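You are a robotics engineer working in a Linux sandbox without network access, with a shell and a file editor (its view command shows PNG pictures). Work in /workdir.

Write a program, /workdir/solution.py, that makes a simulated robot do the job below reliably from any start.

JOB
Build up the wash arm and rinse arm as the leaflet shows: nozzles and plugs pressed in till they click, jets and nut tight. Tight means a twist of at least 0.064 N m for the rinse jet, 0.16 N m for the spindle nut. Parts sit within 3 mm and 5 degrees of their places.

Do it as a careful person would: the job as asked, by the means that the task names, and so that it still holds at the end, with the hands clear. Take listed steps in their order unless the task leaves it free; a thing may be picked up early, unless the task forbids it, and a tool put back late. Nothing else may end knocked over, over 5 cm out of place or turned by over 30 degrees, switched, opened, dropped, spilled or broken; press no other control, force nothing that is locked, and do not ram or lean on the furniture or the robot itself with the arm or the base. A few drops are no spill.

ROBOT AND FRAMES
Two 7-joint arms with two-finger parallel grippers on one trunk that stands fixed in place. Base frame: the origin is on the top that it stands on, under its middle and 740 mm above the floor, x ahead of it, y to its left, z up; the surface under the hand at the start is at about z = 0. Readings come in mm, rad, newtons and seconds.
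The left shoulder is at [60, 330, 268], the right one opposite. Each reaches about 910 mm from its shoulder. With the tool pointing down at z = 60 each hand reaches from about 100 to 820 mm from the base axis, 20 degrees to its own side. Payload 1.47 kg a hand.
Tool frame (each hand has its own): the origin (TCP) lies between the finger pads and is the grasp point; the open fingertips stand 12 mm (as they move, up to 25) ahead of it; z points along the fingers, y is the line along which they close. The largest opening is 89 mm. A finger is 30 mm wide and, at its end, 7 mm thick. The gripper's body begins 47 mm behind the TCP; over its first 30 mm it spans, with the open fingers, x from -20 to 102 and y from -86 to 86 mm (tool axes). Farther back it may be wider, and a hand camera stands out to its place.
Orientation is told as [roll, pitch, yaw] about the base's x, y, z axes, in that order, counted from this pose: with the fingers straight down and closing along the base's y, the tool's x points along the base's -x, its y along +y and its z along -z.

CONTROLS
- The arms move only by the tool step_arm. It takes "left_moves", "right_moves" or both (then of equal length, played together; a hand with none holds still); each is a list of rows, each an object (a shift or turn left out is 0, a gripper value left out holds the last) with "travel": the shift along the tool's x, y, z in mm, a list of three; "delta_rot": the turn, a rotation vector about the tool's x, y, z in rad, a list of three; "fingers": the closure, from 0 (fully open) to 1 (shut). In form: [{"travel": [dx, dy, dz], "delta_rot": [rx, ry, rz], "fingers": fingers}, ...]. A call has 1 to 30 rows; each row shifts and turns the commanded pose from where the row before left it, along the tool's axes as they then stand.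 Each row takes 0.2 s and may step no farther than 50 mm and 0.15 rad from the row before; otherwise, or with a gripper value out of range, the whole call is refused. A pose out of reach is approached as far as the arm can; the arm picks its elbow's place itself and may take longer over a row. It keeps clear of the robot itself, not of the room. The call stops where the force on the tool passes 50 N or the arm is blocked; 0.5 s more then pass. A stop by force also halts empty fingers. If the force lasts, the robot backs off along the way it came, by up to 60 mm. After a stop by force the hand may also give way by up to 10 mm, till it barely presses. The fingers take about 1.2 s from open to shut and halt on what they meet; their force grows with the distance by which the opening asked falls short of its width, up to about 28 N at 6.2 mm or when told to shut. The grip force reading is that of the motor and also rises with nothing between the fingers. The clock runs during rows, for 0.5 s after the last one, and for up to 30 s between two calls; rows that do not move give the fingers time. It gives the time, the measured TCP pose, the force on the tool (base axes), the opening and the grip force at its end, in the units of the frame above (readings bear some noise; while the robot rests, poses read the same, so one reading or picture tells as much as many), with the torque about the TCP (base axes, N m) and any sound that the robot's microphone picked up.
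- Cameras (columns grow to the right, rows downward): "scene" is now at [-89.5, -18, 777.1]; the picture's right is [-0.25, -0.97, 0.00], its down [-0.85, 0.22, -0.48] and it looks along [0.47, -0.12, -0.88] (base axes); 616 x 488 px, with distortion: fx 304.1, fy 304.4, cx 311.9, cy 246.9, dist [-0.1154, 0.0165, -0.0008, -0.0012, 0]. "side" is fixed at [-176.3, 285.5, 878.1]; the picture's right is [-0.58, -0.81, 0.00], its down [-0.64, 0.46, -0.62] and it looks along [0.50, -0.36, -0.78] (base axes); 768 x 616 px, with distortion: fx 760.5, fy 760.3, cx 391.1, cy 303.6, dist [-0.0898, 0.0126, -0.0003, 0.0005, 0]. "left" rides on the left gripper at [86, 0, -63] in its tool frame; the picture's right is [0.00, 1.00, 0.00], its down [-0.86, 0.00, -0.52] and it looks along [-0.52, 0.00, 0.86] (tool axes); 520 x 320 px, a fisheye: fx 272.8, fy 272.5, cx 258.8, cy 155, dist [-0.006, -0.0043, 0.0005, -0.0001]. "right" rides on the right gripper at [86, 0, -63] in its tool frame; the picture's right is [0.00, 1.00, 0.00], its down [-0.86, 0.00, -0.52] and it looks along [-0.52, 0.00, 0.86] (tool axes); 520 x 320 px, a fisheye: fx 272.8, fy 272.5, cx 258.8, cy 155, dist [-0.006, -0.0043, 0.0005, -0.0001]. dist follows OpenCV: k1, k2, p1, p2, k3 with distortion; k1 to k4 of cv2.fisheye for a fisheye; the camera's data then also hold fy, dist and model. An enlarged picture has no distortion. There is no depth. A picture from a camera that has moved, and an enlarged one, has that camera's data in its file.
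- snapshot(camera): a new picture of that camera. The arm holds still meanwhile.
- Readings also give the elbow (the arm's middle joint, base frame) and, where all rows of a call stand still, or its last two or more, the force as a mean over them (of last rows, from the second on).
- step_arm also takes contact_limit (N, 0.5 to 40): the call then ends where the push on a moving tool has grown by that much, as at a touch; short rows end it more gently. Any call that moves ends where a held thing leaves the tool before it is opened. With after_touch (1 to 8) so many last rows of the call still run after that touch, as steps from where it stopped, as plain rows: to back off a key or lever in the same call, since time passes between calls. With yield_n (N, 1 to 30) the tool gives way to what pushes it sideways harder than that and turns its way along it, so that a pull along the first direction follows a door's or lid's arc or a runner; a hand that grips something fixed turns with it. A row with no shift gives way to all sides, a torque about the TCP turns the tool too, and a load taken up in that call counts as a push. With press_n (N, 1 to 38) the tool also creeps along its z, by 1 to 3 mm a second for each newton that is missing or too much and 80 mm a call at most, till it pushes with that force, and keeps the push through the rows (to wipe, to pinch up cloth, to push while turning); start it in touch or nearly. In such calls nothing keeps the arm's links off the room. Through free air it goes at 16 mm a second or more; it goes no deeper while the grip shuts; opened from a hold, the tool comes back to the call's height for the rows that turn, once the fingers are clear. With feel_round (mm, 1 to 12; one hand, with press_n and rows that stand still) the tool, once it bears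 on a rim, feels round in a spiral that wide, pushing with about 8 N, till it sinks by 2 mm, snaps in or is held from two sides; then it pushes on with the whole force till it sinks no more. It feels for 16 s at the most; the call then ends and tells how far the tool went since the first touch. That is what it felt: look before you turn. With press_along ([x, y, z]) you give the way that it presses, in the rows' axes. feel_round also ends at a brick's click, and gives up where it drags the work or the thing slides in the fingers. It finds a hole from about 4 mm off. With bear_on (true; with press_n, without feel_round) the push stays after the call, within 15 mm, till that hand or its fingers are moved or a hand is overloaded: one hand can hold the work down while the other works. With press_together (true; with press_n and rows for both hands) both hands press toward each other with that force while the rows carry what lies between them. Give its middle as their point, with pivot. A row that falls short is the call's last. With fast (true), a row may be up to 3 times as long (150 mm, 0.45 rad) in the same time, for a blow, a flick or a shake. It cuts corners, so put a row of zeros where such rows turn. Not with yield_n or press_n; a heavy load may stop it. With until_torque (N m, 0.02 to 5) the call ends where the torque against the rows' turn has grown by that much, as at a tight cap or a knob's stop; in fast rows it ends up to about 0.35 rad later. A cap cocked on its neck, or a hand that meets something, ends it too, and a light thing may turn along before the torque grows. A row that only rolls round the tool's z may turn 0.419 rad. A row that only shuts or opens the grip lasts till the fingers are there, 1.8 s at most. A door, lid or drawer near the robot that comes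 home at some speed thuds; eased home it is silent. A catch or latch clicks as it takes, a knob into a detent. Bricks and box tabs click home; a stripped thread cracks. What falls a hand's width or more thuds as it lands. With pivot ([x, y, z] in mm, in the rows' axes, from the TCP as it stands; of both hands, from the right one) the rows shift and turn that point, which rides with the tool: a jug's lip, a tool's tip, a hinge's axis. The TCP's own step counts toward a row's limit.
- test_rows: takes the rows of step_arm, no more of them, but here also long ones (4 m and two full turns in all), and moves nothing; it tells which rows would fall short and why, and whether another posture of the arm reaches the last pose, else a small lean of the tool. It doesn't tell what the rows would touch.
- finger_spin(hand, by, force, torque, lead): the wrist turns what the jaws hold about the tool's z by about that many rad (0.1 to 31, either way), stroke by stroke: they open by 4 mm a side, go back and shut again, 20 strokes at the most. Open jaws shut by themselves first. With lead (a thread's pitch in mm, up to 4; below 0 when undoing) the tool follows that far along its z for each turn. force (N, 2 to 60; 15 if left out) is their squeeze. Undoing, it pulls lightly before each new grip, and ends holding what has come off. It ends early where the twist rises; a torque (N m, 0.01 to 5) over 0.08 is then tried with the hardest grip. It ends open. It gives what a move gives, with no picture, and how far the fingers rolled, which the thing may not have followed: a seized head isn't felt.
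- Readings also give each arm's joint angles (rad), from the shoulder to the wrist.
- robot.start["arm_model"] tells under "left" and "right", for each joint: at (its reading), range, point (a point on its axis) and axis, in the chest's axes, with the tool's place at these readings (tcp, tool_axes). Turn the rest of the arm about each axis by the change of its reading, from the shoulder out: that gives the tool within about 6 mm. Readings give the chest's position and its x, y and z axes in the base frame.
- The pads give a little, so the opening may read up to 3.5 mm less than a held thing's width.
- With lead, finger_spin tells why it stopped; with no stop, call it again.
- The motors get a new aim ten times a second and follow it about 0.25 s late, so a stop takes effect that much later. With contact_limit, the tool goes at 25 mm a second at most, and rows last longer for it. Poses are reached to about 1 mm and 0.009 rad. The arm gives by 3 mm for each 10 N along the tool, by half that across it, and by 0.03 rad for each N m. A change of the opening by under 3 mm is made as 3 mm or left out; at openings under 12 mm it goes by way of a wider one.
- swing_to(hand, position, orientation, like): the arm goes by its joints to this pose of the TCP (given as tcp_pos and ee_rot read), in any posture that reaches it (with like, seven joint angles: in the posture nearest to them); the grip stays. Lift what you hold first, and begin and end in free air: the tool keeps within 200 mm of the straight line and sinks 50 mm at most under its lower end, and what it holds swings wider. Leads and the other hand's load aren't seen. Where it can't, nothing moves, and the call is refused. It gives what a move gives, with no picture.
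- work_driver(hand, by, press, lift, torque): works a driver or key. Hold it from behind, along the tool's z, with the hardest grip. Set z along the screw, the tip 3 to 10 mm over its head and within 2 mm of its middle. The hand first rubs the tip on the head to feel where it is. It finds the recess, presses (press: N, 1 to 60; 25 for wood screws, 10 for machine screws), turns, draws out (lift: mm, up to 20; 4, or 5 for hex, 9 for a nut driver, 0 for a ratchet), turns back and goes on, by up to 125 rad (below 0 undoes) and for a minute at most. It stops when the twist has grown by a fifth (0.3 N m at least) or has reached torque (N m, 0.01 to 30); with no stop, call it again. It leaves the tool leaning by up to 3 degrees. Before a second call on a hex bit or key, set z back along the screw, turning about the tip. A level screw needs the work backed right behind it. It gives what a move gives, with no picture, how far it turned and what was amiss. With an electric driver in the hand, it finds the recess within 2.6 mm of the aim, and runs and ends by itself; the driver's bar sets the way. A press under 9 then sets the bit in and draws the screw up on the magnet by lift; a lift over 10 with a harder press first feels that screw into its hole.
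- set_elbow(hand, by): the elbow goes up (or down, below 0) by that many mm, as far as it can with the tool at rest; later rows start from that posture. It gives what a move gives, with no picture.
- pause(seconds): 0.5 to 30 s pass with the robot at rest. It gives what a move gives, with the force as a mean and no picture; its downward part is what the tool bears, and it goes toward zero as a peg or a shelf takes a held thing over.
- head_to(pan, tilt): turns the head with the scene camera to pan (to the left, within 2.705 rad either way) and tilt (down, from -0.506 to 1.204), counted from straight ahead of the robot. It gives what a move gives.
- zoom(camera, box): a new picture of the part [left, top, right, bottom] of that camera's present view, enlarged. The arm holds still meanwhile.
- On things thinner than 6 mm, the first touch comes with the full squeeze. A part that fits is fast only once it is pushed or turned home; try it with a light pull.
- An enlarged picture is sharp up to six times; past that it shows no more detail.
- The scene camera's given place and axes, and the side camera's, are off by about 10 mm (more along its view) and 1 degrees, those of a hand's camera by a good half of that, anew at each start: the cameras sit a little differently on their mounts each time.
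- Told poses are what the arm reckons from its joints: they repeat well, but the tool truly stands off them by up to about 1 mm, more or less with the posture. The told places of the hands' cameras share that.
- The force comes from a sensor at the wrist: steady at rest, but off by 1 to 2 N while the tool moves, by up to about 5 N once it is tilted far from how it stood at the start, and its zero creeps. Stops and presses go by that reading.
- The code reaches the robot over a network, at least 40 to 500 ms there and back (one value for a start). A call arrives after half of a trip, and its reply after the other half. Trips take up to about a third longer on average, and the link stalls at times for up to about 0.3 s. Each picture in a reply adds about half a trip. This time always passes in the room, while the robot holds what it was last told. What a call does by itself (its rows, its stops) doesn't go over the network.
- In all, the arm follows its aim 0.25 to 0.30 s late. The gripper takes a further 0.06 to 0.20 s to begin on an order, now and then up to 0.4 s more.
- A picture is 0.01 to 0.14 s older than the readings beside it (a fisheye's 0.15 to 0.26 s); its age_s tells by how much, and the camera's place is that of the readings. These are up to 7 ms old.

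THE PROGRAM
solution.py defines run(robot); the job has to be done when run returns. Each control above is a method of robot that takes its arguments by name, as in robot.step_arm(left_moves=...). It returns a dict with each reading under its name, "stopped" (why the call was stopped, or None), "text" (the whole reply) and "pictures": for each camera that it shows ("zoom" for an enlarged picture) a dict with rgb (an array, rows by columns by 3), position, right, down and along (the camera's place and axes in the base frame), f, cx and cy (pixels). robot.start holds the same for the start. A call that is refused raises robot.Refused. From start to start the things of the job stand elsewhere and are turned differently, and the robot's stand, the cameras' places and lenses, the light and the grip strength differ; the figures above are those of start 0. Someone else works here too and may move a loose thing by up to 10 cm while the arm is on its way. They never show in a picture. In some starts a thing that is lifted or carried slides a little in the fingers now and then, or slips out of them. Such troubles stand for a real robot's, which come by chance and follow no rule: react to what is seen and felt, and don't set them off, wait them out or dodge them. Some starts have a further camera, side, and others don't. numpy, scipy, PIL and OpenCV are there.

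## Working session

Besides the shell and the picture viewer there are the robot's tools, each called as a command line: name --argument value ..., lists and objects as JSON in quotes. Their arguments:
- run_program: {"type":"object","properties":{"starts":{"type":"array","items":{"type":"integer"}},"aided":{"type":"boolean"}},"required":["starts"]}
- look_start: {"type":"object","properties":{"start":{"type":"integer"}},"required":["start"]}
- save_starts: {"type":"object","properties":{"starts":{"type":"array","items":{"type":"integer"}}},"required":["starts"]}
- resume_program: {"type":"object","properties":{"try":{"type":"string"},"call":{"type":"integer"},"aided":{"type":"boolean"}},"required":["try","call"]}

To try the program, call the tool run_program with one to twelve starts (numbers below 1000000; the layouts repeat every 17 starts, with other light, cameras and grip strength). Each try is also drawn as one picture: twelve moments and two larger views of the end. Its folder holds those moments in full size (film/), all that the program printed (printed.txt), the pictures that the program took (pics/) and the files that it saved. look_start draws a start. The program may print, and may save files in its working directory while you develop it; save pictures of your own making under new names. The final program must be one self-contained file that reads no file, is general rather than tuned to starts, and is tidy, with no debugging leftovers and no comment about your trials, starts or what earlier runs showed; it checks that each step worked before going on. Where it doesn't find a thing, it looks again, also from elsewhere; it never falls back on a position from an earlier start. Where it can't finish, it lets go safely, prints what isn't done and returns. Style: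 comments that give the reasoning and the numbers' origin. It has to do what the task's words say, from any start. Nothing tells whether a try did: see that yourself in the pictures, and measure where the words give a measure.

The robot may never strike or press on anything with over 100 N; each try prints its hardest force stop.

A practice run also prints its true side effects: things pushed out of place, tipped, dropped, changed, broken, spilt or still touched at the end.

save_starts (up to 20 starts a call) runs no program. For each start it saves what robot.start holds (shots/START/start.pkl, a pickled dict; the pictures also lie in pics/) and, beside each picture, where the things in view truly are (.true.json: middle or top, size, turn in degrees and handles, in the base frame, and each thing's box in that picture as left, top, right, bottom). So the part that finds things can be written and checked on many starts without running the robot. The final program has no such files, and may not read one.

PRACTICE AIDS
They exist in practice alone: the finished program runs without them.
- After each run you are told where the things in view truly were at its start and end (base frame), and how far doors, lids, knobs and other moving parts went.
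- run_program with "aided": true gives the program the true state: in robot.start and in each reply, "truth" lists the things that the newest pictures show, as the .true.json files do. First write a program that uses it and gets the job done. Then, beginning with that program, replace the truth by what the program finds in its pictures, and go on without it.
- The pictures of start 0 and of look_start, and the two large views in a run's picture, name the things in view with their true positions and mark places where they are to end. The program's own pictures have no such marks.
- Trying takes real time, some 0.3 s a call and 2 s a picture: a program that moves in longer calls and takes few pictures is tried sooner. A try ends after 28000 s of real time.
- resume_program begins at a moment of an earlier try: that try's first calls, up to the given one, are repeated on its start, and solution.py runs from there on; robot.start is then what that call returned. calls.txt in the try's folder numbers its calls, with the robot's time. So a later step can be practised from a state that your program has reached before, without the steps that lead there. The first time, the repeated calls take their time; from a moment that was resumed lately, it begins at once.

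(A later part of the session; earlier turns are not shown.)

```bash
cd /workdir && cat src/50_vision.py
```

```text
# ---------------------------------------------------------------- pictures

class Camera:
    """A camera's lens, and what calibration adds: its true seat on the mount and the colour of its white."""

    def __init__(self, name, data):
        self.name, self.size = name, data["rgb"].shape[1::-1]
        self.matrix = np.array([[data["f"], 0, data["cx"]], [0, data["fy"], data["cy"]], [0, 0, 1]])
        self.distortion, self.fisheye = np.array(data["dist"], float), data["model"] == "fisheye"
        self.mount, self.white = Pose([0, 0, 0]), np.ones(3)

    def pixels(self, points):
        """Where points, given in the camera's frame, fall in its plain (distorted) view."""
        project = cv2.fisheye.projectPoints if self.fisheye else cv2.projectPoints
        return project(points.reshape(-1, 1, 3), np.zeros(3), np.zeros(3), self.matrix, self.distortion)[0].reshape(-1, 2)


def told_pose(data):
    u, _, vt = np.linalg.svd(np.stack([data["right"], data["down"], data["along"]], 1))
    return Pose(data["position"], u @ vt)


class Picture:
    """A picture without distortion. `hidden` marks the pixels that the robot itself covers."""

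    def __init__(self, rgb, pose, f, centre):
        self.rgb, self.pose, self.f, self.centre = rgb, pose, f, np.array(centre, float)
        self.hidden = np.zeros(rgb.shape[:2], np.uint8)

    def project(self, points):
        c = self.pose.local(points)
        return self.f * c[..., :2] / np.maximum(c[..., 2:], 1.0) + self.centre

    def rays(self, uv):
        return np.concatenate([(uv - self.centre) / self.f, np.ones(np.shape(uv)[:-1] + (1,))], -1) @ self.pose.R.T

    def hit(self, uv, z):
        """Where the lines of sight meet the level z."""
        rays = self.rays(np.asarray(uv, float))
        return self.pose.p + rays * (z - self.pose.p[2]) / rays[..., 2:]

    def scale(self, point):
        """Pixels per mm at a point."""
        return self.f / max(self.pose.local(point)[2], 1.0)

    @staticmethod
    def sample(image, uv, outside=0):
        uv = uv.astype(np.float32)
        return cv2.remap(image, uv[..., 0], uv[..., 1], cv2.INTER_LINEAR, borderValue=outside)

    def cover(self, bodies, margin):
        """`hidden`, and with it the pixels of convex bodies (each a set of points), widened by so many pixels."""
        mask = self.hidden.copy()
        for points in bodies:
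            points = points[self.pose.local(points)[:, 2] > 8]
            if len(points) > 2:
                hull = cv2.convexHull(self.project(points).clip(-8000, 8000).astype(np.int32))
                cv2.fillConvexPoly(mask, hull, 255)
                cv2.polylines(mask, [hull], True, 255, 1 + 2 * int(margin))
        return mask

    def shows(self, uv, mask):
        return self.sample(mask, uv[None], 255)[0] == 0 if len(uv) else np.zeros(0, bool)


def overhead(pictures, low, high, scale):
    """Joins pictures taken from one place into one that looks straight down from there, so that things on the
    table have the same size all over it: `scale` pixels per mm, between the corners low and high."""
    eye = pictures[0].pose.p
    whole = Picture(np.zeros((int((high[0] - low[0]) * scale), int((high[1] - low[1]) * scale), 3), np.float32),
                    Pose(eye, [[0, -1, 0], [-1, 0, 0], [0, 0, -1]]), eye[2] * scale,
                    [(high[1] - eye[1]) * scale, (high[0] - eye[0]) * scale])
    table = whole.hit(np.moveaxis(np.indices(whole.hidden.shape)[::-1], 0, -1), 0.0)
    best = np.zeros(whole.hidden.shape)
    for picture in pictures:
        uv = picture.project(table)
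        depth = np.minimum(uv, np.array(picture.hidden.shape[::-1]) - 1 - uv).min(-1)
        chosen = (depth > best) & (picture.sample(picture.hidden, uv) == 0)
        whole.rgb[chosen], best[chosen] = picture.sample(picture.rgb, uv)[chosen], depth[chosen]
    whole.hidden[best == 0] = 255
    return whole


def find_rectangle(picture, signal, size, z, middle, span, yaws):
    """The pose of the level rectangle, within `span` of a place, that holds most of a signal and has least of it round."""
    step, best = 2.0, (-np.inf, None)
    along = np.arange(-span - max(size) / 2 - 20, span + max(size) / 2 + 20, step)
    grid = np.stack(np.meshgrid(along, along, [0], indexing="ij"), -1)[:, :, 0]
    inner, outer = [tuple(2 * int((s + extra) / step / 2) + 1 for s in size[::-1]) for extra in (0, 30)]
    for yaw in yaws:
        frame = Pose([middle[0], middle[1], z], about_z(yaw))
        uv = picture.project(frame(grid))
        value = (signal(picture.sample(picture.rgb, uv)) - 0.5) * (picture.sample(picture.hidden, uv, 255) == 0)
        score = 2 * cv2.boxFilter(value, -1, inner, normalize=False) - cv2.boxFilter(value, -1, outer, normalize=False)
        score[np.abs(grid).max(-1) > span] = -np.inf
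        if score.max() > best[0]:
            best = score.max(), Pose(frame(grid.reshape(-1, 3)[score.argmax()]), frame.R)
    return best[1]


# ---------------------------------------------------------------- fitting outlines

def outline(picture, feature, pose, spacing):
    """Points on a feature's outline, `spacing` pixels apart, and their outward normals in the picture."""
    hulls = []
    for body in feature.bodies + feature.front:
        points = pose(body)
        uv = picture.project(points)
        order = cv2.convexHull(uv.astype(np.float32), returnPoints=False).ravel()
        sides = uv[np.r_[order[1:], order[0]]] - uv[order]
        hulls.append((points[order], uv[order], unit(sides[:, ::-1] * [1, -1]), norm(sides)))
    found, normals = [], []
    for i, (corners, _, outward, lengths) in enumerate(hulls[:len(feature.bodies)]):
        ends = np.cumsum(lengths)
        along = np.arange(spacing / 2, min(ends[-1], 8000), spacing)
        k = np.searchsorted(ends, along)
        points = corners[k] + (1 - (ends[k] - along) / lengths[k])[:, None] * (corners[(k + 1) % len(corners)] - corners[k])
        uv, free = picture.project(points), np.ones(len(k), bool)
        for _, other, other_outward, _ in hulls[:i] + hulls[i + 1:]:
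            free &= (uv @ other_outward.T - (other * other_outward).sum(1)).max(1) > 1.5
        found.append(points[free])
        normals.append(outward[k][free])
    return np.concatenate(found), np.concatenate(normals)


def both_sides(profiles):
    """The means over the three pixels before and the three after each place along profiles."""
    sums = np.cumsum(profiles, 1) / 3
    return sums[:, 4:-6] - sums[:, 1:-9], sums[:, 8:-2] - sums[:, 5:-5]


def find_edges(picture, signal, uv, normals, reach):
    """Looks along each normal, `reach` pixels either way, for the sharpest step: shadows and mirror images on the
    table are blurred. A step that leaves the signal's colour is preferred, but glare can wash any colour out.
    The edge is put at the middle of the change, as blur doesn't shift that. Gives the places and the steps."""
    along = np.arange(-reach - 5, reach + 6)
    colours = picture.sample(picture.rgb, uv[:, None] + along[:, None] * normals[:, None])
    inner, outer = both_sides(np.sqrt(colours))
    drop = np.sqrt(norm(inner - outer) / 5)
    if signal:
        inner, outer = both_sides(signal(colours))
        drop = drop * (0.8 + 0.6 * (inner - outer))
    best = (drop * (1 - 0.3 * (along[5:-5] / reach) ** 2)).argmax(1)
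    rows, near = np.arange(len(uv))[:, None], best[:, None] + np.arange(2, 9)
    change = ((colours[rows, near + 1] - colours[rows, near - 1]) ** 2).sum(-1) ** 1.5 + 1e-6
    return uv + ((change * along[near]).sum(1) / change.sum(1))[:, None] * normals, drop[rows[:, 0], best]


class Edges:
    """Edges found in a picture for points of a model. Each edge and the camera span a plane that its point has to lie in."""

    def __init__(self, picture, mask, pose, features, reach, floor):
        self.eye, scale = picture.pose.p, picture.scale(pose.p)
        points, planes, drops = [np.zeros((0, 3))], [np.zeros((0, 3))], [np.zeros(0)]
        end_on = unit(self.eye - pose.p) @ pose.z
        for feature in features:
            if feature.facing and feature.facing * end_on < 0.2:
                continue
            found, normals = outline(picture, feature, pose, max(feature.spacing * scale, 2.5))
            uv = picture.project(found)
            shown = picture.shows(uv + 4 * normals, mask) & picture.shows(uv - 4 * normals, mask) & (found[:, 2] > floor)
            if shown.any():
                uv, drop = find_edges(picture, feature.signal, uv[shown], normals[shown], max(2, int(reach * scale)))
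                points.append(pose.local(found[shown]))
                planes.append(unit(np.cross(picture.rays(uv), picture.rays(uv + normals[shown, ::-1] * [-1, 1]))))
                drops.append(drop)
        self.points, self.planes = np.concatenate(points), np.concatenate(planes)
        self.weights = ramp(np.concatenate(drops), 0.25, 0.5)

    def misses(self, pose):
        return ((pose(self.points) - self.eye) * self.planes).sum(1)


def stiffness(shift, twist, axes=np.eye(3)):
    """How firmly a pose is known, from its likely errors along (mm) and about (rad) three axes."""
    spread = np.r_[np.broadcast_to(shift, 3), np.broadcast_to(twist, 3)]
    both = np.kron(np.eye(2), axes)
    return both @ np.diag(spread ** -2.0) @ both.T


def upright(shift, twist):
    """The firmness of a thing that stands at a known height, and can only slide and turn."""
    return stiffness([shift, shift, 0.01], [0.001, 0.001, twist])


def fit(views, features, start, firmness, reaches=(5, 2.5, 1.2, 0.8), floor=-np.inf):
    """Moves a model from `start` till its outlines lie on the edges in the views (pairs of picture and mask).
    What lies under the level `floor` is hidden. Gives the pose, the share of the outline that has an edge on it, and the edges."""
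    pose = start
    for reach in reaches:
        edges = [Edges(picture, mask, pose, features, reach, floor) for picture, mask in views]
        planes, weights = np.concatenate([e.planes for e in edges]), np.concatenate([e.weights for e in edges])
        if len(weights) < 8:
            return start, 0.0, edges
        noise = max(0.15, reach / 4)
        for _ in range(4):
            misses = np.concatenate([e.misses(pose) for e in edges])
            slopes = np.c_[planes, np.cross(np.concatenate([e.points for e in edges]) @ pose.R.T, planes)]
            # Neighbouring edges err together, so that about six of them tell as much as a single one would.
            weighted = slopes.T * weights / (noise ** 2 + misses ** 2) / 6
            off = np.r_[pose.p - start.p, turn_of(pose.R @ start.R.T)]
            step = -np.linalg.solve(weighted @ slopes + firmness, weighted @ misses + firmness @ off)
            pose = Pose(pose.p + step[:3], turn(step[3:]) @ pose.R)
    misses = np.concatenate([e.misses(pose) for e in edges])
    return pose, float(np.mean(weights / (1 + (misses / (0.3 + 0.3 * reaches[-1])) ** 4))), edges


def fit_widely(views, features, start, firmness, reaches, floor=-np.inf):
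    """Like `fit`, without the edges. Shiny steel has false edges near the true ones, so where the fit is poor
    it is begun again from poses that are drawn as widely as the firmness allows."""
    pose, share, _ = fit(views, features, start, firmness, reaches, floor)
    if share < 0.6:
        draws = np.random.default_rng(0).multivariate_normal(np.zeros(6), 2 * np.linalg.inv(firmness), 50)
        fits = [fit(views, features, Pose(start.p + d[:3], turn(d[3:]) @ start.R), firmness, reaches, floor) for d in draws]
        best = max(fits, key=lambda entry: entry[1])
        if best[1] > max(0.55, share + 0.1):
            return best[:2]
    return pose, share


# ---------------------------------------------------------------- recognising parts

def peaks(score, least, apart):
    """The pixels where a score is highest within a distance, the highest first."""
    rows, columns = np.nonzero((score > least) & (score == ndimage.maximum_filter(score, 1 + 2 * int(apart * 0.7))))
    kept = []
    for k in np.argsort(-score[rows, columns]):
        uv = np.array([columns[k], rows[k]], float)
        if all(norm(uv - other) > apart for other in kept):
            kept.append(uv)
    return kept


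def blobs(flat, kind):
    """Lines of sight to the patches of a kind's colour and size in an overhead picture."""
    radius = min(kind.width / 2, 25) * flat.f / (flat.pose.p[2] - 20)
    reach = int(radius * 1.5) + 1
    distance = np.hypot(*np.mgrid[-reach:reach + 1, -reach:reach + 1]) / radius
    inside = ramp(distance, 1.05, 0.8) * (distance > 0.9 * kind.bore / kind.width)
    around = (distance > 1.15) & (distance < 1.5)
    template = (inside / inside.sum() - 0.6 * around / around.sum()).astype(np.float32)
    rgb = flat.rgb
    if kind.colour is black:        # against its own background, as the table is dark in places and glares in others
        background = cv2.medianBlur(rgb.max(-1).clip(0, 255).astype(np.uint8), 4 * int(radius) + 1)
        rgb = rgb * (105 / np.clip(background, 60, 150).astype(np.float32))[..., None]
    score = cv2.filter2D(kind.colour(rgb) * (flat.hidden == 0), -1, template, borderType=cv2.BORDER_CONSTANT)
    return peaks(score, 0.36, 1.3 * radius)


def search_outline(flat, kind, z, yaws):
    """The likeliest level poses of a steel part, whose origin lies at about the height z, by matching the
    directions of its edges all over an overhead picture. Directions are doubled, so that the sign doesn't count."""
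    shade = np.sqrt(flat.rgb)
    field = ((cv2.Sobel(shade, -1, 1, 0) + 1j * cv2.Sobel(shade, -1, 0, 1)) ** 2).sum(-1)
    field *= ramp(np.sqrt(np.abs(field)), 1, 5) / (np.abs(field) + 1e-6) * (cv2.dilate(flat.hidden, np.ones((5, 5))) == 0)
    size = [fft.next_fast_len(n + 120) for n in field.shape]
    spectrum = fft.fft2(ndimage.gaussian_filter(field, 1.0).astype(np.complex64), size)
    face, found = kind.bodies[0][:, 2].max(), []
    for yaw in yaws:
        template, pose = np.zeros(size, np.complex64), Pose(flat.hit([0, 0], z + face), about_z(yaw))
        for feature in kind.features[:2]:
            points, normals = outline(flat, Feature(body * [1, 1, 0] for body in feature.bodies), pose, 1.0)
            u, v = flat.project(points).round().astype(int).T
            template[v, u] = (normals @ [1, 1j]) ** 2
        score = fft.ifft2(spectrum * fft.fft2(template).conj()).real[:field.shape[0], :field.shape[1]]
        v, u = np.unravel_index(score.argmax(), score.shape)
        found.append((score[v, u] / np.abs(template).sum(), Pose(flat.hit([u, v], z + face) - face * UP, pose.R)))
    return [pose for _, pose in sorted(found, key=lambda entry: -entry[0])[:5]]


def rest_on(kind, axes, place, floor):
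    """The pose in which a part with these axes touches the level `floor`."""
    return Pose([place[0], place[1], floor - (kind.points @ axes[2]).min()], axes)


def lying_tilt(kind):
    """A part lies on the side of its head; only the bush tips on to its stem, by atan(9 / 22)."""
    return np.radians(68 if kind is BUSH else 90)


def attitudes(kind):
    """The ways in which a part may lie."""
    upright = [about_z(k * np.pi / 9) for k in range(3 if kind is NUT else 1)]
    if len(kind.bodies) == 1:
        return upright + [about_z(k * np.pi / 4) @ about_y(np.pi / 2) for k in range(4 if kind is SPACER else 0)]
    return (upright + [about_y(np.pi) @ axes for axes in upright]
            + [about_z(k * np.pi / 6) @ about_y(lying_tilt(kind)) for k in range(12)])


def coloured(picture, mask, part):
    """How far a part's outline is filled with its colour: 0.7 or more for a real one, little for a fit to stray edges."""
    uv = picture.project(np.concatenate([0.7 * body + 0.3 * body.mean(0) for body in part.bodies()]))
    uv = uv[picture.shows(uv, mask)]
    return part.kind.colour(picture.sample(picture.rgb, uv[None])).mean() if len(uv) else 0.0


def recognise(views, kind, sight, floors):
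    """The best fit of a kind of part on a line of sight (a picture and a pixel). It is first tried in each way that it
    can rest on one of the levels `floors`. It is then let free, as it may lean on something."""
    def refit(part, height, tilt, reaches):
        spin = 0.25 if kind is NUT or abs(part.pose.z[2]) < 0.9 else tilt
        in_socket = SOCKET_FLOOR in floors and part.pose.z[2] > 0.99 and abs(part.pose.p[2] - kind.middle - SOCKET_FLOOR) < 1.5
        return Part(kind, *fit(views, kind.features, part.pose, stiffness([4, 4, height], [tilt, tilt, spin]), reaches,
                               RACK_TOP if in_socket else -np.inf)[:2], close)

    def best(parts, count=1):
        return sorted(parts, key=lambda part: -part.share)[:count]

    def rested(offsets):
        for axes in attitudes(kind):
            for floor in floors:
                if floor != SOCKET_FLOOR or (axes[2, 2] > 0.99 and kind in (NOZZLE, PLUG, JET)):
                    middle = sight[0].hit(sight[1], rest_on(kind, axes, np.zeros(2), floor)(kind.bulk * UP)[2])
                    for offset in offsets:
                        yield refit(Part(kind, Pose(middle - kind.bulk * axes[:, 2] + offset, axes)), 0.05, 0.002,
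                                    (0.25 * kind.width, 0.13 * kind.width, 1.5))

    close = len(views) > 1
    resting = list(rested([0]))
    if kind.colour is black and best(resting)[0].share < 0.65:      # its shadow may have drawn the line of sight aside
        resting += rested([0.22 * kind.width * toward(k * np.pi / 3) for k in range(6)])
    # The arm's own reckoning is off by up to 1 mm, so the height is not held quite fast.
    fine = (1.5, 1, 0.8, 0.8) if close else (2, 1.5, 1.5)
    part = best(refit(part, 0.12, 0.002, fine) for part in best(resting, 3))[0]
    if part.share > (0.9 if close else 0.7):
        return part
    leaning = best(refit(part, 3 if close else 1, 0.2, (5, 4, 3) + fine) for part in best(resting, 4))[0]
    return leaning if leaning.share > part.share + 0.25 * (1.05 - part.share) else part
```

```bash
cd /workdir && cat src/60_looking.py src/65_scene.py
```

```text
# ---------------------------------------------------------------- looking

def corners(solid):
    return solid.pose(np.array(list(np.ndindex(2, 2, 2))) * 2 * solid.half - solid.half)


def view_pose(target, axes, distance, aside=24.0):
    """The tool pose from which the hand's camera has a target at some distance, `aside` degrees off the fingers' direction."""
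    sight = axes @ [-np.sin(np.radians(aside)), 0, np.cos(np.radians(aside))]
    return Pose(target - distance * sight - axes @ CAMERA_AT, axes)


class Eyes:
    """Takes pictures, and calibrates the cameras on the bench."""

    def __init__(self, rig):
        self.rig, self.bench = rig, None
        self.cameras = {name: Camera(name, rig.robot.start["pictures"][name]) for name in ("scene",) + HANDS}
        self.seat = {hand: rig.pose(hand).inverse() * told_pose(rig.robot.start["pictures"][hand]) for hand in HANDS}
        self.head = None

    def told(self, name):
        return self.head if name == "scene" else self.rig.pose(name) * self.seat[name]

    def zoom(self, name, box):
        camera = self.cameras[name]
        data = self.rig.call("zoom", camera=name, box=[int(v) for v in box])["pictures"]["zoom"]
        rgb = cv2.GaussianBlur(data["rgb"].astype(np.float32), (0, 0), 0.9) / camera.white.astype(np.float32)
        picture = Picture(rgb, told_pose(data) * camera.mount, data["f"], [data["cx"], data["cy"]])
        picture.hidden = picture.cover(self.robot_bodies(name), 4)
        return picture

    def robot_bodies(self, name):
        """The robot's own parts that may come into a camera's view, each as a set of points."""
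        bodies = [corners(MAST[0].grown(3))] if name == "scene" else []
        for hand in HANDS:
            solids = finger_solids(self.rig.opening(hand)) + ([] if hand == name else BODY_SOLIDS)
            bodies += [self.rig.pose(hand)(corners(solid)) for solid in solids]
            if hand != name:
                bodies += [centre + radius * BALL for centre, radius in zip(*arm_balls(hand, self.rig.joints(hand), NO_BALLS))]
        return bodies

    def shoot(self, name, target, radius):
        """An enlarged picture of what lies within `radius` of a point."""
        camera = self.cameras[name]
        seen = (self.told(name) * camera.mount).local(target)
        middle, half = camera.pixels(seen)[0], camera.matrix[0, 0] * np.arctan(radius / norm(seen))
        half = min(half, min(camera.size) / 2 - 1)
        middle = np.clip(middle, half, np.array(camera.size) - half)
        if name in HANDS:
            self.rig.rest(name, 1)      # a hand's picture is up to 0.26 s old
        return self.zoom(name, np.r_[middle - half, middle + half])

    def view(self, hand, target, radius, distance, slant, solids, unlike=None):
        """A hand's picture of a place, from the nearest pose whose line of sight is free of the solids, slants from
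        the vertical by so many degrees (from, to), and differs by 30 degrees from that of the picture `unlike`."""
        now = self.rig.pose(hand)
        poses = [view_pose(target, aim(yaw, pitch), distance, aside) for yaw in range(0, 360, 30)
                 for pitch in (0, -20, -40, -60, 15) for aside in (14, 28, 42) if slant[0] <= abs(pitch + aside) <= slant[1]]
        for pose in sorted(poses, key=lambda p: norm(p.p - now.p) + 120 * norm(turn_of(now.R.T @ p.R)) + 250 * (1 + p.z[2])):
            sight = unit(pose(CAMERA_AT) - target)
            if unlike and angle_between(sight, unlike.pose.p - target) < np.radians(30):
                continue
            if not apart(target + np.arange(25, distance, 6)[:, None] * sight, solids, 12):
                continue
            try:
                self.rig.go(hand, pose)
            except NoWay:
                continue
            return self.shoot(hand, target, radius)
        raise NoWay(f"the {hand} camera has no view of this place")

    def panorama(self):
        """The whole work place from the head, out of six enlarged pictures."""
        camera, pictures = self.cameras["scene"], []
        for x in (-135, 110):
            for y in (-410, 0, 410):
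                patch = self.bench(corners(Solid([x - 135, y - 215, 0], [x + 135, y + 215, 30])))
                uv = camera.pixels((self.head * camera.mount).local(patch))
                pictures.append(self.zoom("scene", np.r_[np.maximum(uv.min(0), 0), np.minimum(uv.max(0), camera.size)]))
        return overhead(pictures, *self.bounds(), 1.4)

    def bounds(self):
        return self.bench.p + [-280, -630, 0], self.bench.p + [260, 620, 0]

    def find_bench(self):
        """Finds the blue mat; the head camera's told place is good for about 25 mm on the table."""
        self.rig.call("head_to", pan=0.0, tilt=1.1)
        self.rig.call("pause", seconds=0.5)
        self.head = told_pose(self.rig.call("snapshot", camera="scene")["pictures"]["scene"])
        picture = self.zoom("scene", [0, 0, *self.cameras["scene"].size])
        picture.hidden[:] = 0
        mat = find_rectangle(picture, bluish, 2 * MAT.half[:2], MAT_TOP, [380, 0], 260, np.radians(np.arange(-30, 31)))
        self.set_bench(Pose(level(mat.p), mat.R), margin=25)

    def set_bench(self, bench, margin=0.0):
        self.bench = bench
        self.rig.room = MAST + [solid.moved(bench).grown(margin) for solid in SURROUNDINGS]

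    def rack_edges(self, picture, side):
        rack = RACKS[side].moved(self.bench)
        found = find_rectangle(picture, not_bluish, 2 * rack.half[:2], RACK_TOP, rack.pose.p, 45, [heading(rack.pose.x)])
        start = Pose(level(found.p - self.bench.R @ RACKS[side].pose.p), self.bench.R)
        middle = Pose(RACKS[side].pose.p)
        return fit([(picture, picture.hidden)], [Feature([middle.local(corners(RACKS[side]))], not_bluish, 3)], start * middle,
                   stiffness(10, 0.03), (8, 4, 2, 1.2, 0.8))

    def calibrate_hand(self, hand):
        """The rack on the hand's side is seen with the wrist turned several ways and from two heights. Only the
        camera's true seat and the rack's true place make all these views agree."""
        camera, rack = self.cameras[hand], RACKS[hand].moved(self.bench)
        size, views = rack.half[0], []
        for yaw, pitch, distance in ((0, 0, 290), (-70, 0, 200), (-130, -10, 260), (-20, -22, 220), (60, 0, 260), (120, 0, 200)):
            try:
                self.rig.go(hand, view_pose(rack.pose.p, aim(yaw * MIRROR[hand], pitch), distance + size - 60, 28))
            except NoWay:
                continue
            picture = self.shoot(hand, rack.pose.p, size * 1.45 + (15 if views else 35))
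            seen, share, (edges,) = self.rack_edges(picture, hand)
            if share > 0.5:
                views.append((picture, edges))
                rack = Solid(-rack.half, rack.half, Pose([*seen.p[:2], rack.pose.p[2]], rack.pose.R))
        if len(views) < 3:
            raise Trouble(f"the {hand} camera doesn't find its rack")

        def placed(x):
            return Pose(rack.pose.p + [x[6], x[7], 0], about_z(x[8] / 100) @ rack.pose.R)

        def misses(x):
            change = Pose(x[:3], turn(x[3:6] / 100))
            return np.concatenate([e.weights * e.misses(p.pose * change.inverse() * p.pose.inverse() * placed(x))
                                   for p, e in views] + [0.03 * x[:6]])

        x = least_squares(misses, np.zeros(9), loss="soft_l1", f_scale=0.3).x
        x = least_squares(misses, x, loss="cauchy", f_scale=0.2).x
        camera.mount = camera.mount * Pose(x[:3], turn(x[3:6] / 100))
        camera.white = camera.white * np.median([self.white_of(p, placed(x), rack.half) for p, _ in views], 0)
        print(hand, x, np.median(np.abs(misses(x))), len(views), camera.white)  #DEV
        return placed(x).p

    @staticmethod
    def white_of(picture, pose, half):
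        """The colour of a rack's top, scaled so that it comes out as 200 in each channel."""
        points = pose(np.random.default_rng(0).uniform(-0.8, 0.8, (1, 200, 3)) * [half[0], half[1], 0] + [0, 0, half[2]])
        return np.median(picture.sample(picture.rgb, picture.project(points))[0], 0) / 200

    def calibrate(self):
        places = {hand: self.calibrate_hand(hand) for hand in HANDS}
        for hand in HANDS:
            self.rig.park(hand)
        plan = {hand: RACKS[hand].pose.p for hand in HANDS}
        axes = about_z(heading(places["left"] - places["right"]) - heading(plan["left"] - plan["right"]))
        self.set_bench(Pose(level(np.mean([places[hand] - axes @ plan[hand] for hand in HANDS], 0)), axes))
        print('bench', self.bench.p, heading(self.bench.x), norm(places["left"] - places["right"]) - norm(plan["left"] - plan["right"]))  #DEV

        camera, picture = self.cameras["scene"], self.panorama()
        features = [Feature([corners(MAT)], bluish, 8)] + [Feature([corners(rack)], not_bluish, 3) for rack in RACKS.values()]
        yaws, fits = np.radians(range(-4, 5)) + heading(axes[:, 0]), []
        for height in range(-45, 46, 15):       # the camera is most off along its view, which changes the mat's size
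            mat = find_rectangle(picture, bluish, 2 * MAT.half[:2], MAT_TOP + height, self.bench.p, 60, yaws)
            fits.append(fit([(picture, picture.hidden)], features, mat + -MAT_TOP * UP, stiffness(15, 0.03), (12, 8, 4, 2, 1.5, 1.5)))
        seen, share, _ = max(fits, key=lambda entry: entry[1])
        camera.mount = self.head.inverse() * self.bench * seen.inverse() * self.head
        camera.white = self.white_of(picture, seen * RACKS["left"].pose, RACKS["left"].half)
        print('head', camera.mount.p, turn_of(camera.mount.R) * 100, share, camera.white)  #DEV


# ---------------------------------------------------------------- what is where

class Scene:
    """Keeps track of the manifold, of what is built on it and of the loose parts."""

    def __init__(self, rig, eyes):
        self.rig, self.eyes = rig, eyes
        self.fixtures, self.manifold, self.built, self.loose = [], None, [], []
        self.wall_gap = 5.0

    def floor(self, points):
        """The height of what a part at these places would rest on."""
        return np.max([(np.abs(solid.pose.local(points)) < solid.half)[..., :2].all(-1) * (solid.pose.p[2] + solid.half[2])
                       for solid in self.fixtures], 0)

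    def floors(self, point):
        """The levels that a part seen about here may rest on."""
        levels = {float(self.floor(point + 7 * toward(a))) for a in np.arange(4) * np.pi / 2}
        return sorted(levels | ({SOCKET_FLOOR} if RACK_TOP in levels else set()))

    def standing(self):
        return ([self.manifold] if self.manifold else []) + self.built

    def bars(self):
        return [part for part in self.built if part.kind in ARMS]

    def obstacles(self, *without):
        return (self.fixtures + [solid.grown(self.wall_gap) for solid in self.rig.room]
                + [solid for part in self.loose if part not in without for solid in part.bounds()]
                + [solid.grown(1) for part in self.standing() if part not in without for solid in part.solids()])

    def tall(self, *without):
        """The solids that may hang over a loose part or hide it."""
        return [solid for part in self.standing() + [p for p in self.loose if p.kind in ARMS] if part not in without
                for solid in part.solids()]

    def hands_for(self, place):
        """Both hands, the nearer first."""
        return HANDS if place[1] > 0 else HANDS[::-1]

    def home(self, kind, manifold=None):
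        """The axes of a fitted part. Seen from above, the leaflet has the arms crossed and midway between the
        manifold's four bolts; the wash arm is put across the bench, where each hand reaches one end."""
        yaw = heading(self.eyes.bench.x)
        return about_z(yaw + wrap(heading((manifold or self.manifold.pose).x) - yaw, np.pi / 2) + np.pi / 2 * (kind is WASH_ARM))

    def missing(self, kind):
        return kind.count - sum(part.kind is kind for part in self.loose + self.built)

    def off_limits(self, picture):
        """Hides the leaflet, whose drawings show the same parts, and the next work place."""
        picture.hidden = picture.cover([corners(solid.moved(self.eyes.bench)) for solid in SURROUNDINGS[2:]], 0)

    def find_steel(self, picture, flat, kind):
        z, yaws = (0.0, np.arange(0, 90, 10)) if kind is MANIFOLD else (kind.middle + 12, np.arange(0, 180, 2))
        views, reaches = [(picture, picture.hidden)], (6, 4, 2.5, 1.5)
        firmness = upright(8, 0.3) if kind is MANIFOLD else stiffness([8, 8, 6], [0.04, 0.04, 0.1])
        pose, share, _ = max((fit(views, kind.features, start, firmness, reaches) for start in search_outline(flat, kind, z, np.radians(yaws))),
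                             key=lambda entry: entry[1])
        if share < 0.6 and kind in ARMS:        # it may lean on something
            pose, share = fit_widely(views, kind.features, pose, stiffness([8, 8, 15], [0.1, 0.1, 0.05]), reaches)
        return Part(kind, pose, share)

    def find_small(self, views, flat, expected=()):
        """The small parts that the views show. They are sought at the patches of colour in an overhead picture, and where expected."""
        kinds = [kind for kind in SMALL_KINDS if sum(part.kind is kind for part in self.built) < kind.count]
        sights = [(kind, uv) for kind in kinds for uv in blobs(flat, kind)]
        for part in expected:
            uv = flat.project(part.pose.p)
            if not any(kind is part.kind and norm(uv - other) < 4 * flat.scale(part.pose.p) for kind, other in sights):
                sights.append((part.kind, uv))
        found = [recognise(views, kind, (flat, uv), self.floors(flat.hit(uv, 22))) for kind, uv in sights]
        kept = []
        for part in sorted(found, key=lambda p: -p.share):
            if (part.share > 0.5 and max(coloured(*view, part) for view in views) > 0.3
                    and all(norm(level(part.pose.p - p.pose.p)) > 0.3 * (part.kind.width + p.kind.width) for p in kept)):
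                kept.append(part)
        return kept

    def unhidden(self, picture, parts):
        """Marks what some parts cover in a picture from the head, and gives a coarser copy of it."""
        picture.hidden = picture.cover([body for part in parts for body in part.bodies()], 1)
        return overhead([picture], *self.eyes.bounds(), 0.55)

    def follow_built(self, picture):
        """Sees whether the manifold has been moved, and whether the arms on it have swung round."""
        pose, share = self.refit([picture], self.manifold, upright(2, 0.01), (4, 2.5, 1.5)) if self.manifold else (None, 0)
        if share > 0.5:
            self.manifold.blend(pose)
        else:
            found = self.find_steel(picture, self.unhidden(picture, []), MANIFOLD)
            self.manifold = self.manifold or found
            if found.share > 0.35:
                self.manifold.move(Pose(found.pose.p, self.home(MANIFOLD, found.pose)))
                self.manifold.close = False
        for bar in self.bars()[::-1]:
            views = self.masks([picture], [other for other in self.bars() if other.pose.p[2] > bar.pose.p[2]])
            pose, share, _ = max((fit(views, bar.kind.features[:1], bar.pose.turned(about_z(a), bar.pose.p), stiffness(2, 0.04), (5, 3, 1.5))
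                                  for a in np.radians(range(-90, 90, 3))), key=lambda entry: entry[1])
            swing = heading(pose.x) - heading(bar.pose.x)
            print('  swing', bar, np.degrees(wrap(swing)), share)  #DEV
            if share > 0.5 and abs(wrap(swing)) > 0.01:
                bar.move(bar.pose.turned(about_z(swing), bar.pose.p))

    def read(self, picture):
        """The loose parts in the head's picture."""
        steel = []
        for kind in ARMS:
            if not any(bar.kind is kind for bar in self.bars()):
                found = self.find_steel(picture, self.unhidden(picture, self.standing() + steel), kind)
                steel += [found] * (found.share > 0.5)
        self.unhidden(picture, self.standing() + steel)
        return steel + self.find_small([(picture, picture.hidden)], overhead([picture], *self.eyes.bounds(), 0.7))

    def survey(self):
        """Looks the whole bench over with the head."""
        for hand in HANDS:
            self.rig.park(hand)
        picture = self.eyes.panorama()
        self.off_limits(picture)
        self.follow_built(picture)
        known, self.loose = self.loose, []
        for part in self.read(picture):
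            same = [old for old in known if old.kind is part.kind and norm(old.pose.p - part.pose.p) < (15 if part.kind in ARMS else 7)]
            self.loose.append(same[0] if same and same[0].close and part.kind not in ARMS else part)
            known = [old for old in known if old not in same]
        for old in known:       # it may only be hidden from the head, so a hand will look there
            if self.missing(old.kind) > 0:
                self.loose.append(Part(old.kind, old.pose, 0.0))
        self.update_work()
        print('survey', self.manifold, self.loose)  #DEV
        if not self.manifold.close:
            self.manifold.close = True
            with suppress(NoWay):
                pictures = self.views(self.manifold.pose.p + 25 * UP, 115, 260, self.manifold)
                pose, share = self.refit(pictures, self.manifold, upright(3, 0.03), (4, 2.5, 1.5, 1, 0.8))
                if share > 0.5:
                    self.manifold.blend(pose)
                    self.update_work()

    def search(self, kind):
        """Looks for a kind of part: with the head, then closely at the parts of the same colour, and then place by place
        with the hands' cameras, which see behind the built arms and the mast. It pauses whenever it may have found one."""
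        def look_alikes():
            for part in [part for part in self.loose if part.kind.colour is kind.colour and not part.close]:
                with suppress(NoWay):
                    self.measure(part)
                    yield True

        self.survey()
        yield True
        yield from look_alikes()
        for place in self.eyes.bench([[x, y, 15] for y in (100, -100, 300, -300, 500, -500) for x in (100, -70, -240)]
                                     + [[290, y, 15] for y in (330, -330, 500, -500)]):
            with suppress(NoWay):
                pictures = self.views(place, 140, 270, count=1)
                found = ([self.find_steel(pictures[0], overhead(pictures, place - 160, place + 160, 0.55), kind)] if kind in ARMS
                         else self.read_close(pictures, place, 120))
                found = [part for part in found if part.share > 0.5 and all(norm(level(part.pose.p - p.pose.p)) > 14 for p in self.loose)]
                print('sweep', place, found)  #DEV
                self.loose += found
                if any(part.kind.colour is kind.colour for part in found):
                    yield from look_alikes()

    def update_work(self):
        self.rig.work = [solid for part in self.standing() for solid in part.solids()]

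    def masks(self, pictures, parts, above=-np.inf):
        """Pairs each picture with the mask of some parts; of their bodies, only those that reach above a level count."""
        bodies = [body for part in parts for body in part.bodies() if body[:, 2].max() > above]
        return [(picture, picture.cover(bodies, 3)) for picture in pictures]

    def views(self, target, radius, distance, subject=None, count=2):
        """A steep and a slanting picture of a place, by the nearer hand that has a view of it."""
        solids = self.tall(*[subject, *subject.carried] if subject else []) if count > 1 else []
        for hand in self.hands_for(target):
            self.rig.park(OTHER[hand])
            self.rig.fingers(hand, max(self.rig.opening(hand), 40))
            try:
                pictures = []
                for slant in ((0, 28), (36, 48))[:count]:
                    pictures.append(self.eyes.view(hand, target, radius, distance, slant, solids, *pictures))
                return pictures
            except NoWay:
                continue
        raise NoWay("neither hand has a view of this place")

    def read_close(self, pictures, place, radius):
        """The small parts round a place in a hand's pictures."""
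        large = self.standing() + [part for part in self.loose if part.kind in ARMS]
        for picture in pictures:
            self.off_limits(picture)
        views = self.masks(pictures, large)
        flat = overhead(pictures[:1], place - radius - 25, place + radius + 25, 1.0)
        flat.hidden = flat.cover([body for part in large for body in part.bodies()], 0)
        expected = [part for part in self.loose if part.kind in SMALL_KINDS and norm(level(part.pose.p - place)) < radius - 5]
        found = [part for part in self.find_small(views, flat, expected) if norm(level(part.pose.p - place)) < radius]
        for i, part in enumerate(found):
            others = [other for other in found if other is not part]
            if any(norm(other.pose.p - part.pose.p) < other.kind.radius + part.kind.radius + 12 for other in others):
                sight = flat, flat.project(part.pose.p)
                found[i] = recognise(self.masks(pictures, large + others), part.kind, sight, self.floors(part.pose.p))
        return found

    def inspect(self, place):
        """Measures the small parts round a place with a hand's camera, and forgets those that aren't there."""
        found = self.read_close(self.views(place, 55, 185), place, 45)
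        self.loose = found + [part for part in self.loose if part.kind in ARMS or (
            norm(level(part.pose.p - place)) > 20 and all(norm(level(part.pose.p - new.pose.p)) > 14 for new in found))]
        print('inspect', place, found)  #DEV

    def refit(self, pictures, part, firmness, reaches=(3, 2, 1.2, 0.8), held=()):
        """The pose of a known part in new pictures, and the share of its outline that they show there."""
        in_socket = part in self.loose and part.heights()[0] < self.floor(part.pose.p) - 5
        others = [other for other in self.loose + (self.built if part in self.built else self.standing()) if other is not part]
        pose, share = fit_widely(self.masks(pictures, others + list(held), part.pose.p[2] + 1), part.kind.features, part.pose,
                                 firmness, reaches, RACK_TOP if in_socket else -np.inf)
        print('  refit', part, 'by', pose.p - part.pose.p, np.degrees(turn_of(pose.R @ part.pose.R.T)), round(share, 2), 'pic', pictures[0].index)  #DEV
        return pose, share

    def measure(self, part):
        """Measures a loose part with a hand's camera, and forgets it if it isn't there."""
        if part.kind in SMALL_KINDS:
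            return self.inspect(part.pose.p)
        pose, share = self.refit(self.views(part.pose.p, 115, 260, part), part, stiffness(4, 0.04), (6, 4, 2.5, 1.5, 1, 0.8))
        self.loose.remove(part)
        if share > 0.4:     # an arm that lies a little on its side is taken as level, since the pads right it as they shut
            self.loose.append(Part(part.kind, Pose(pose.p, shortest_turn(pose.y, np.cross(UP, pose.x)) @ pose.R), share, close=True))
```

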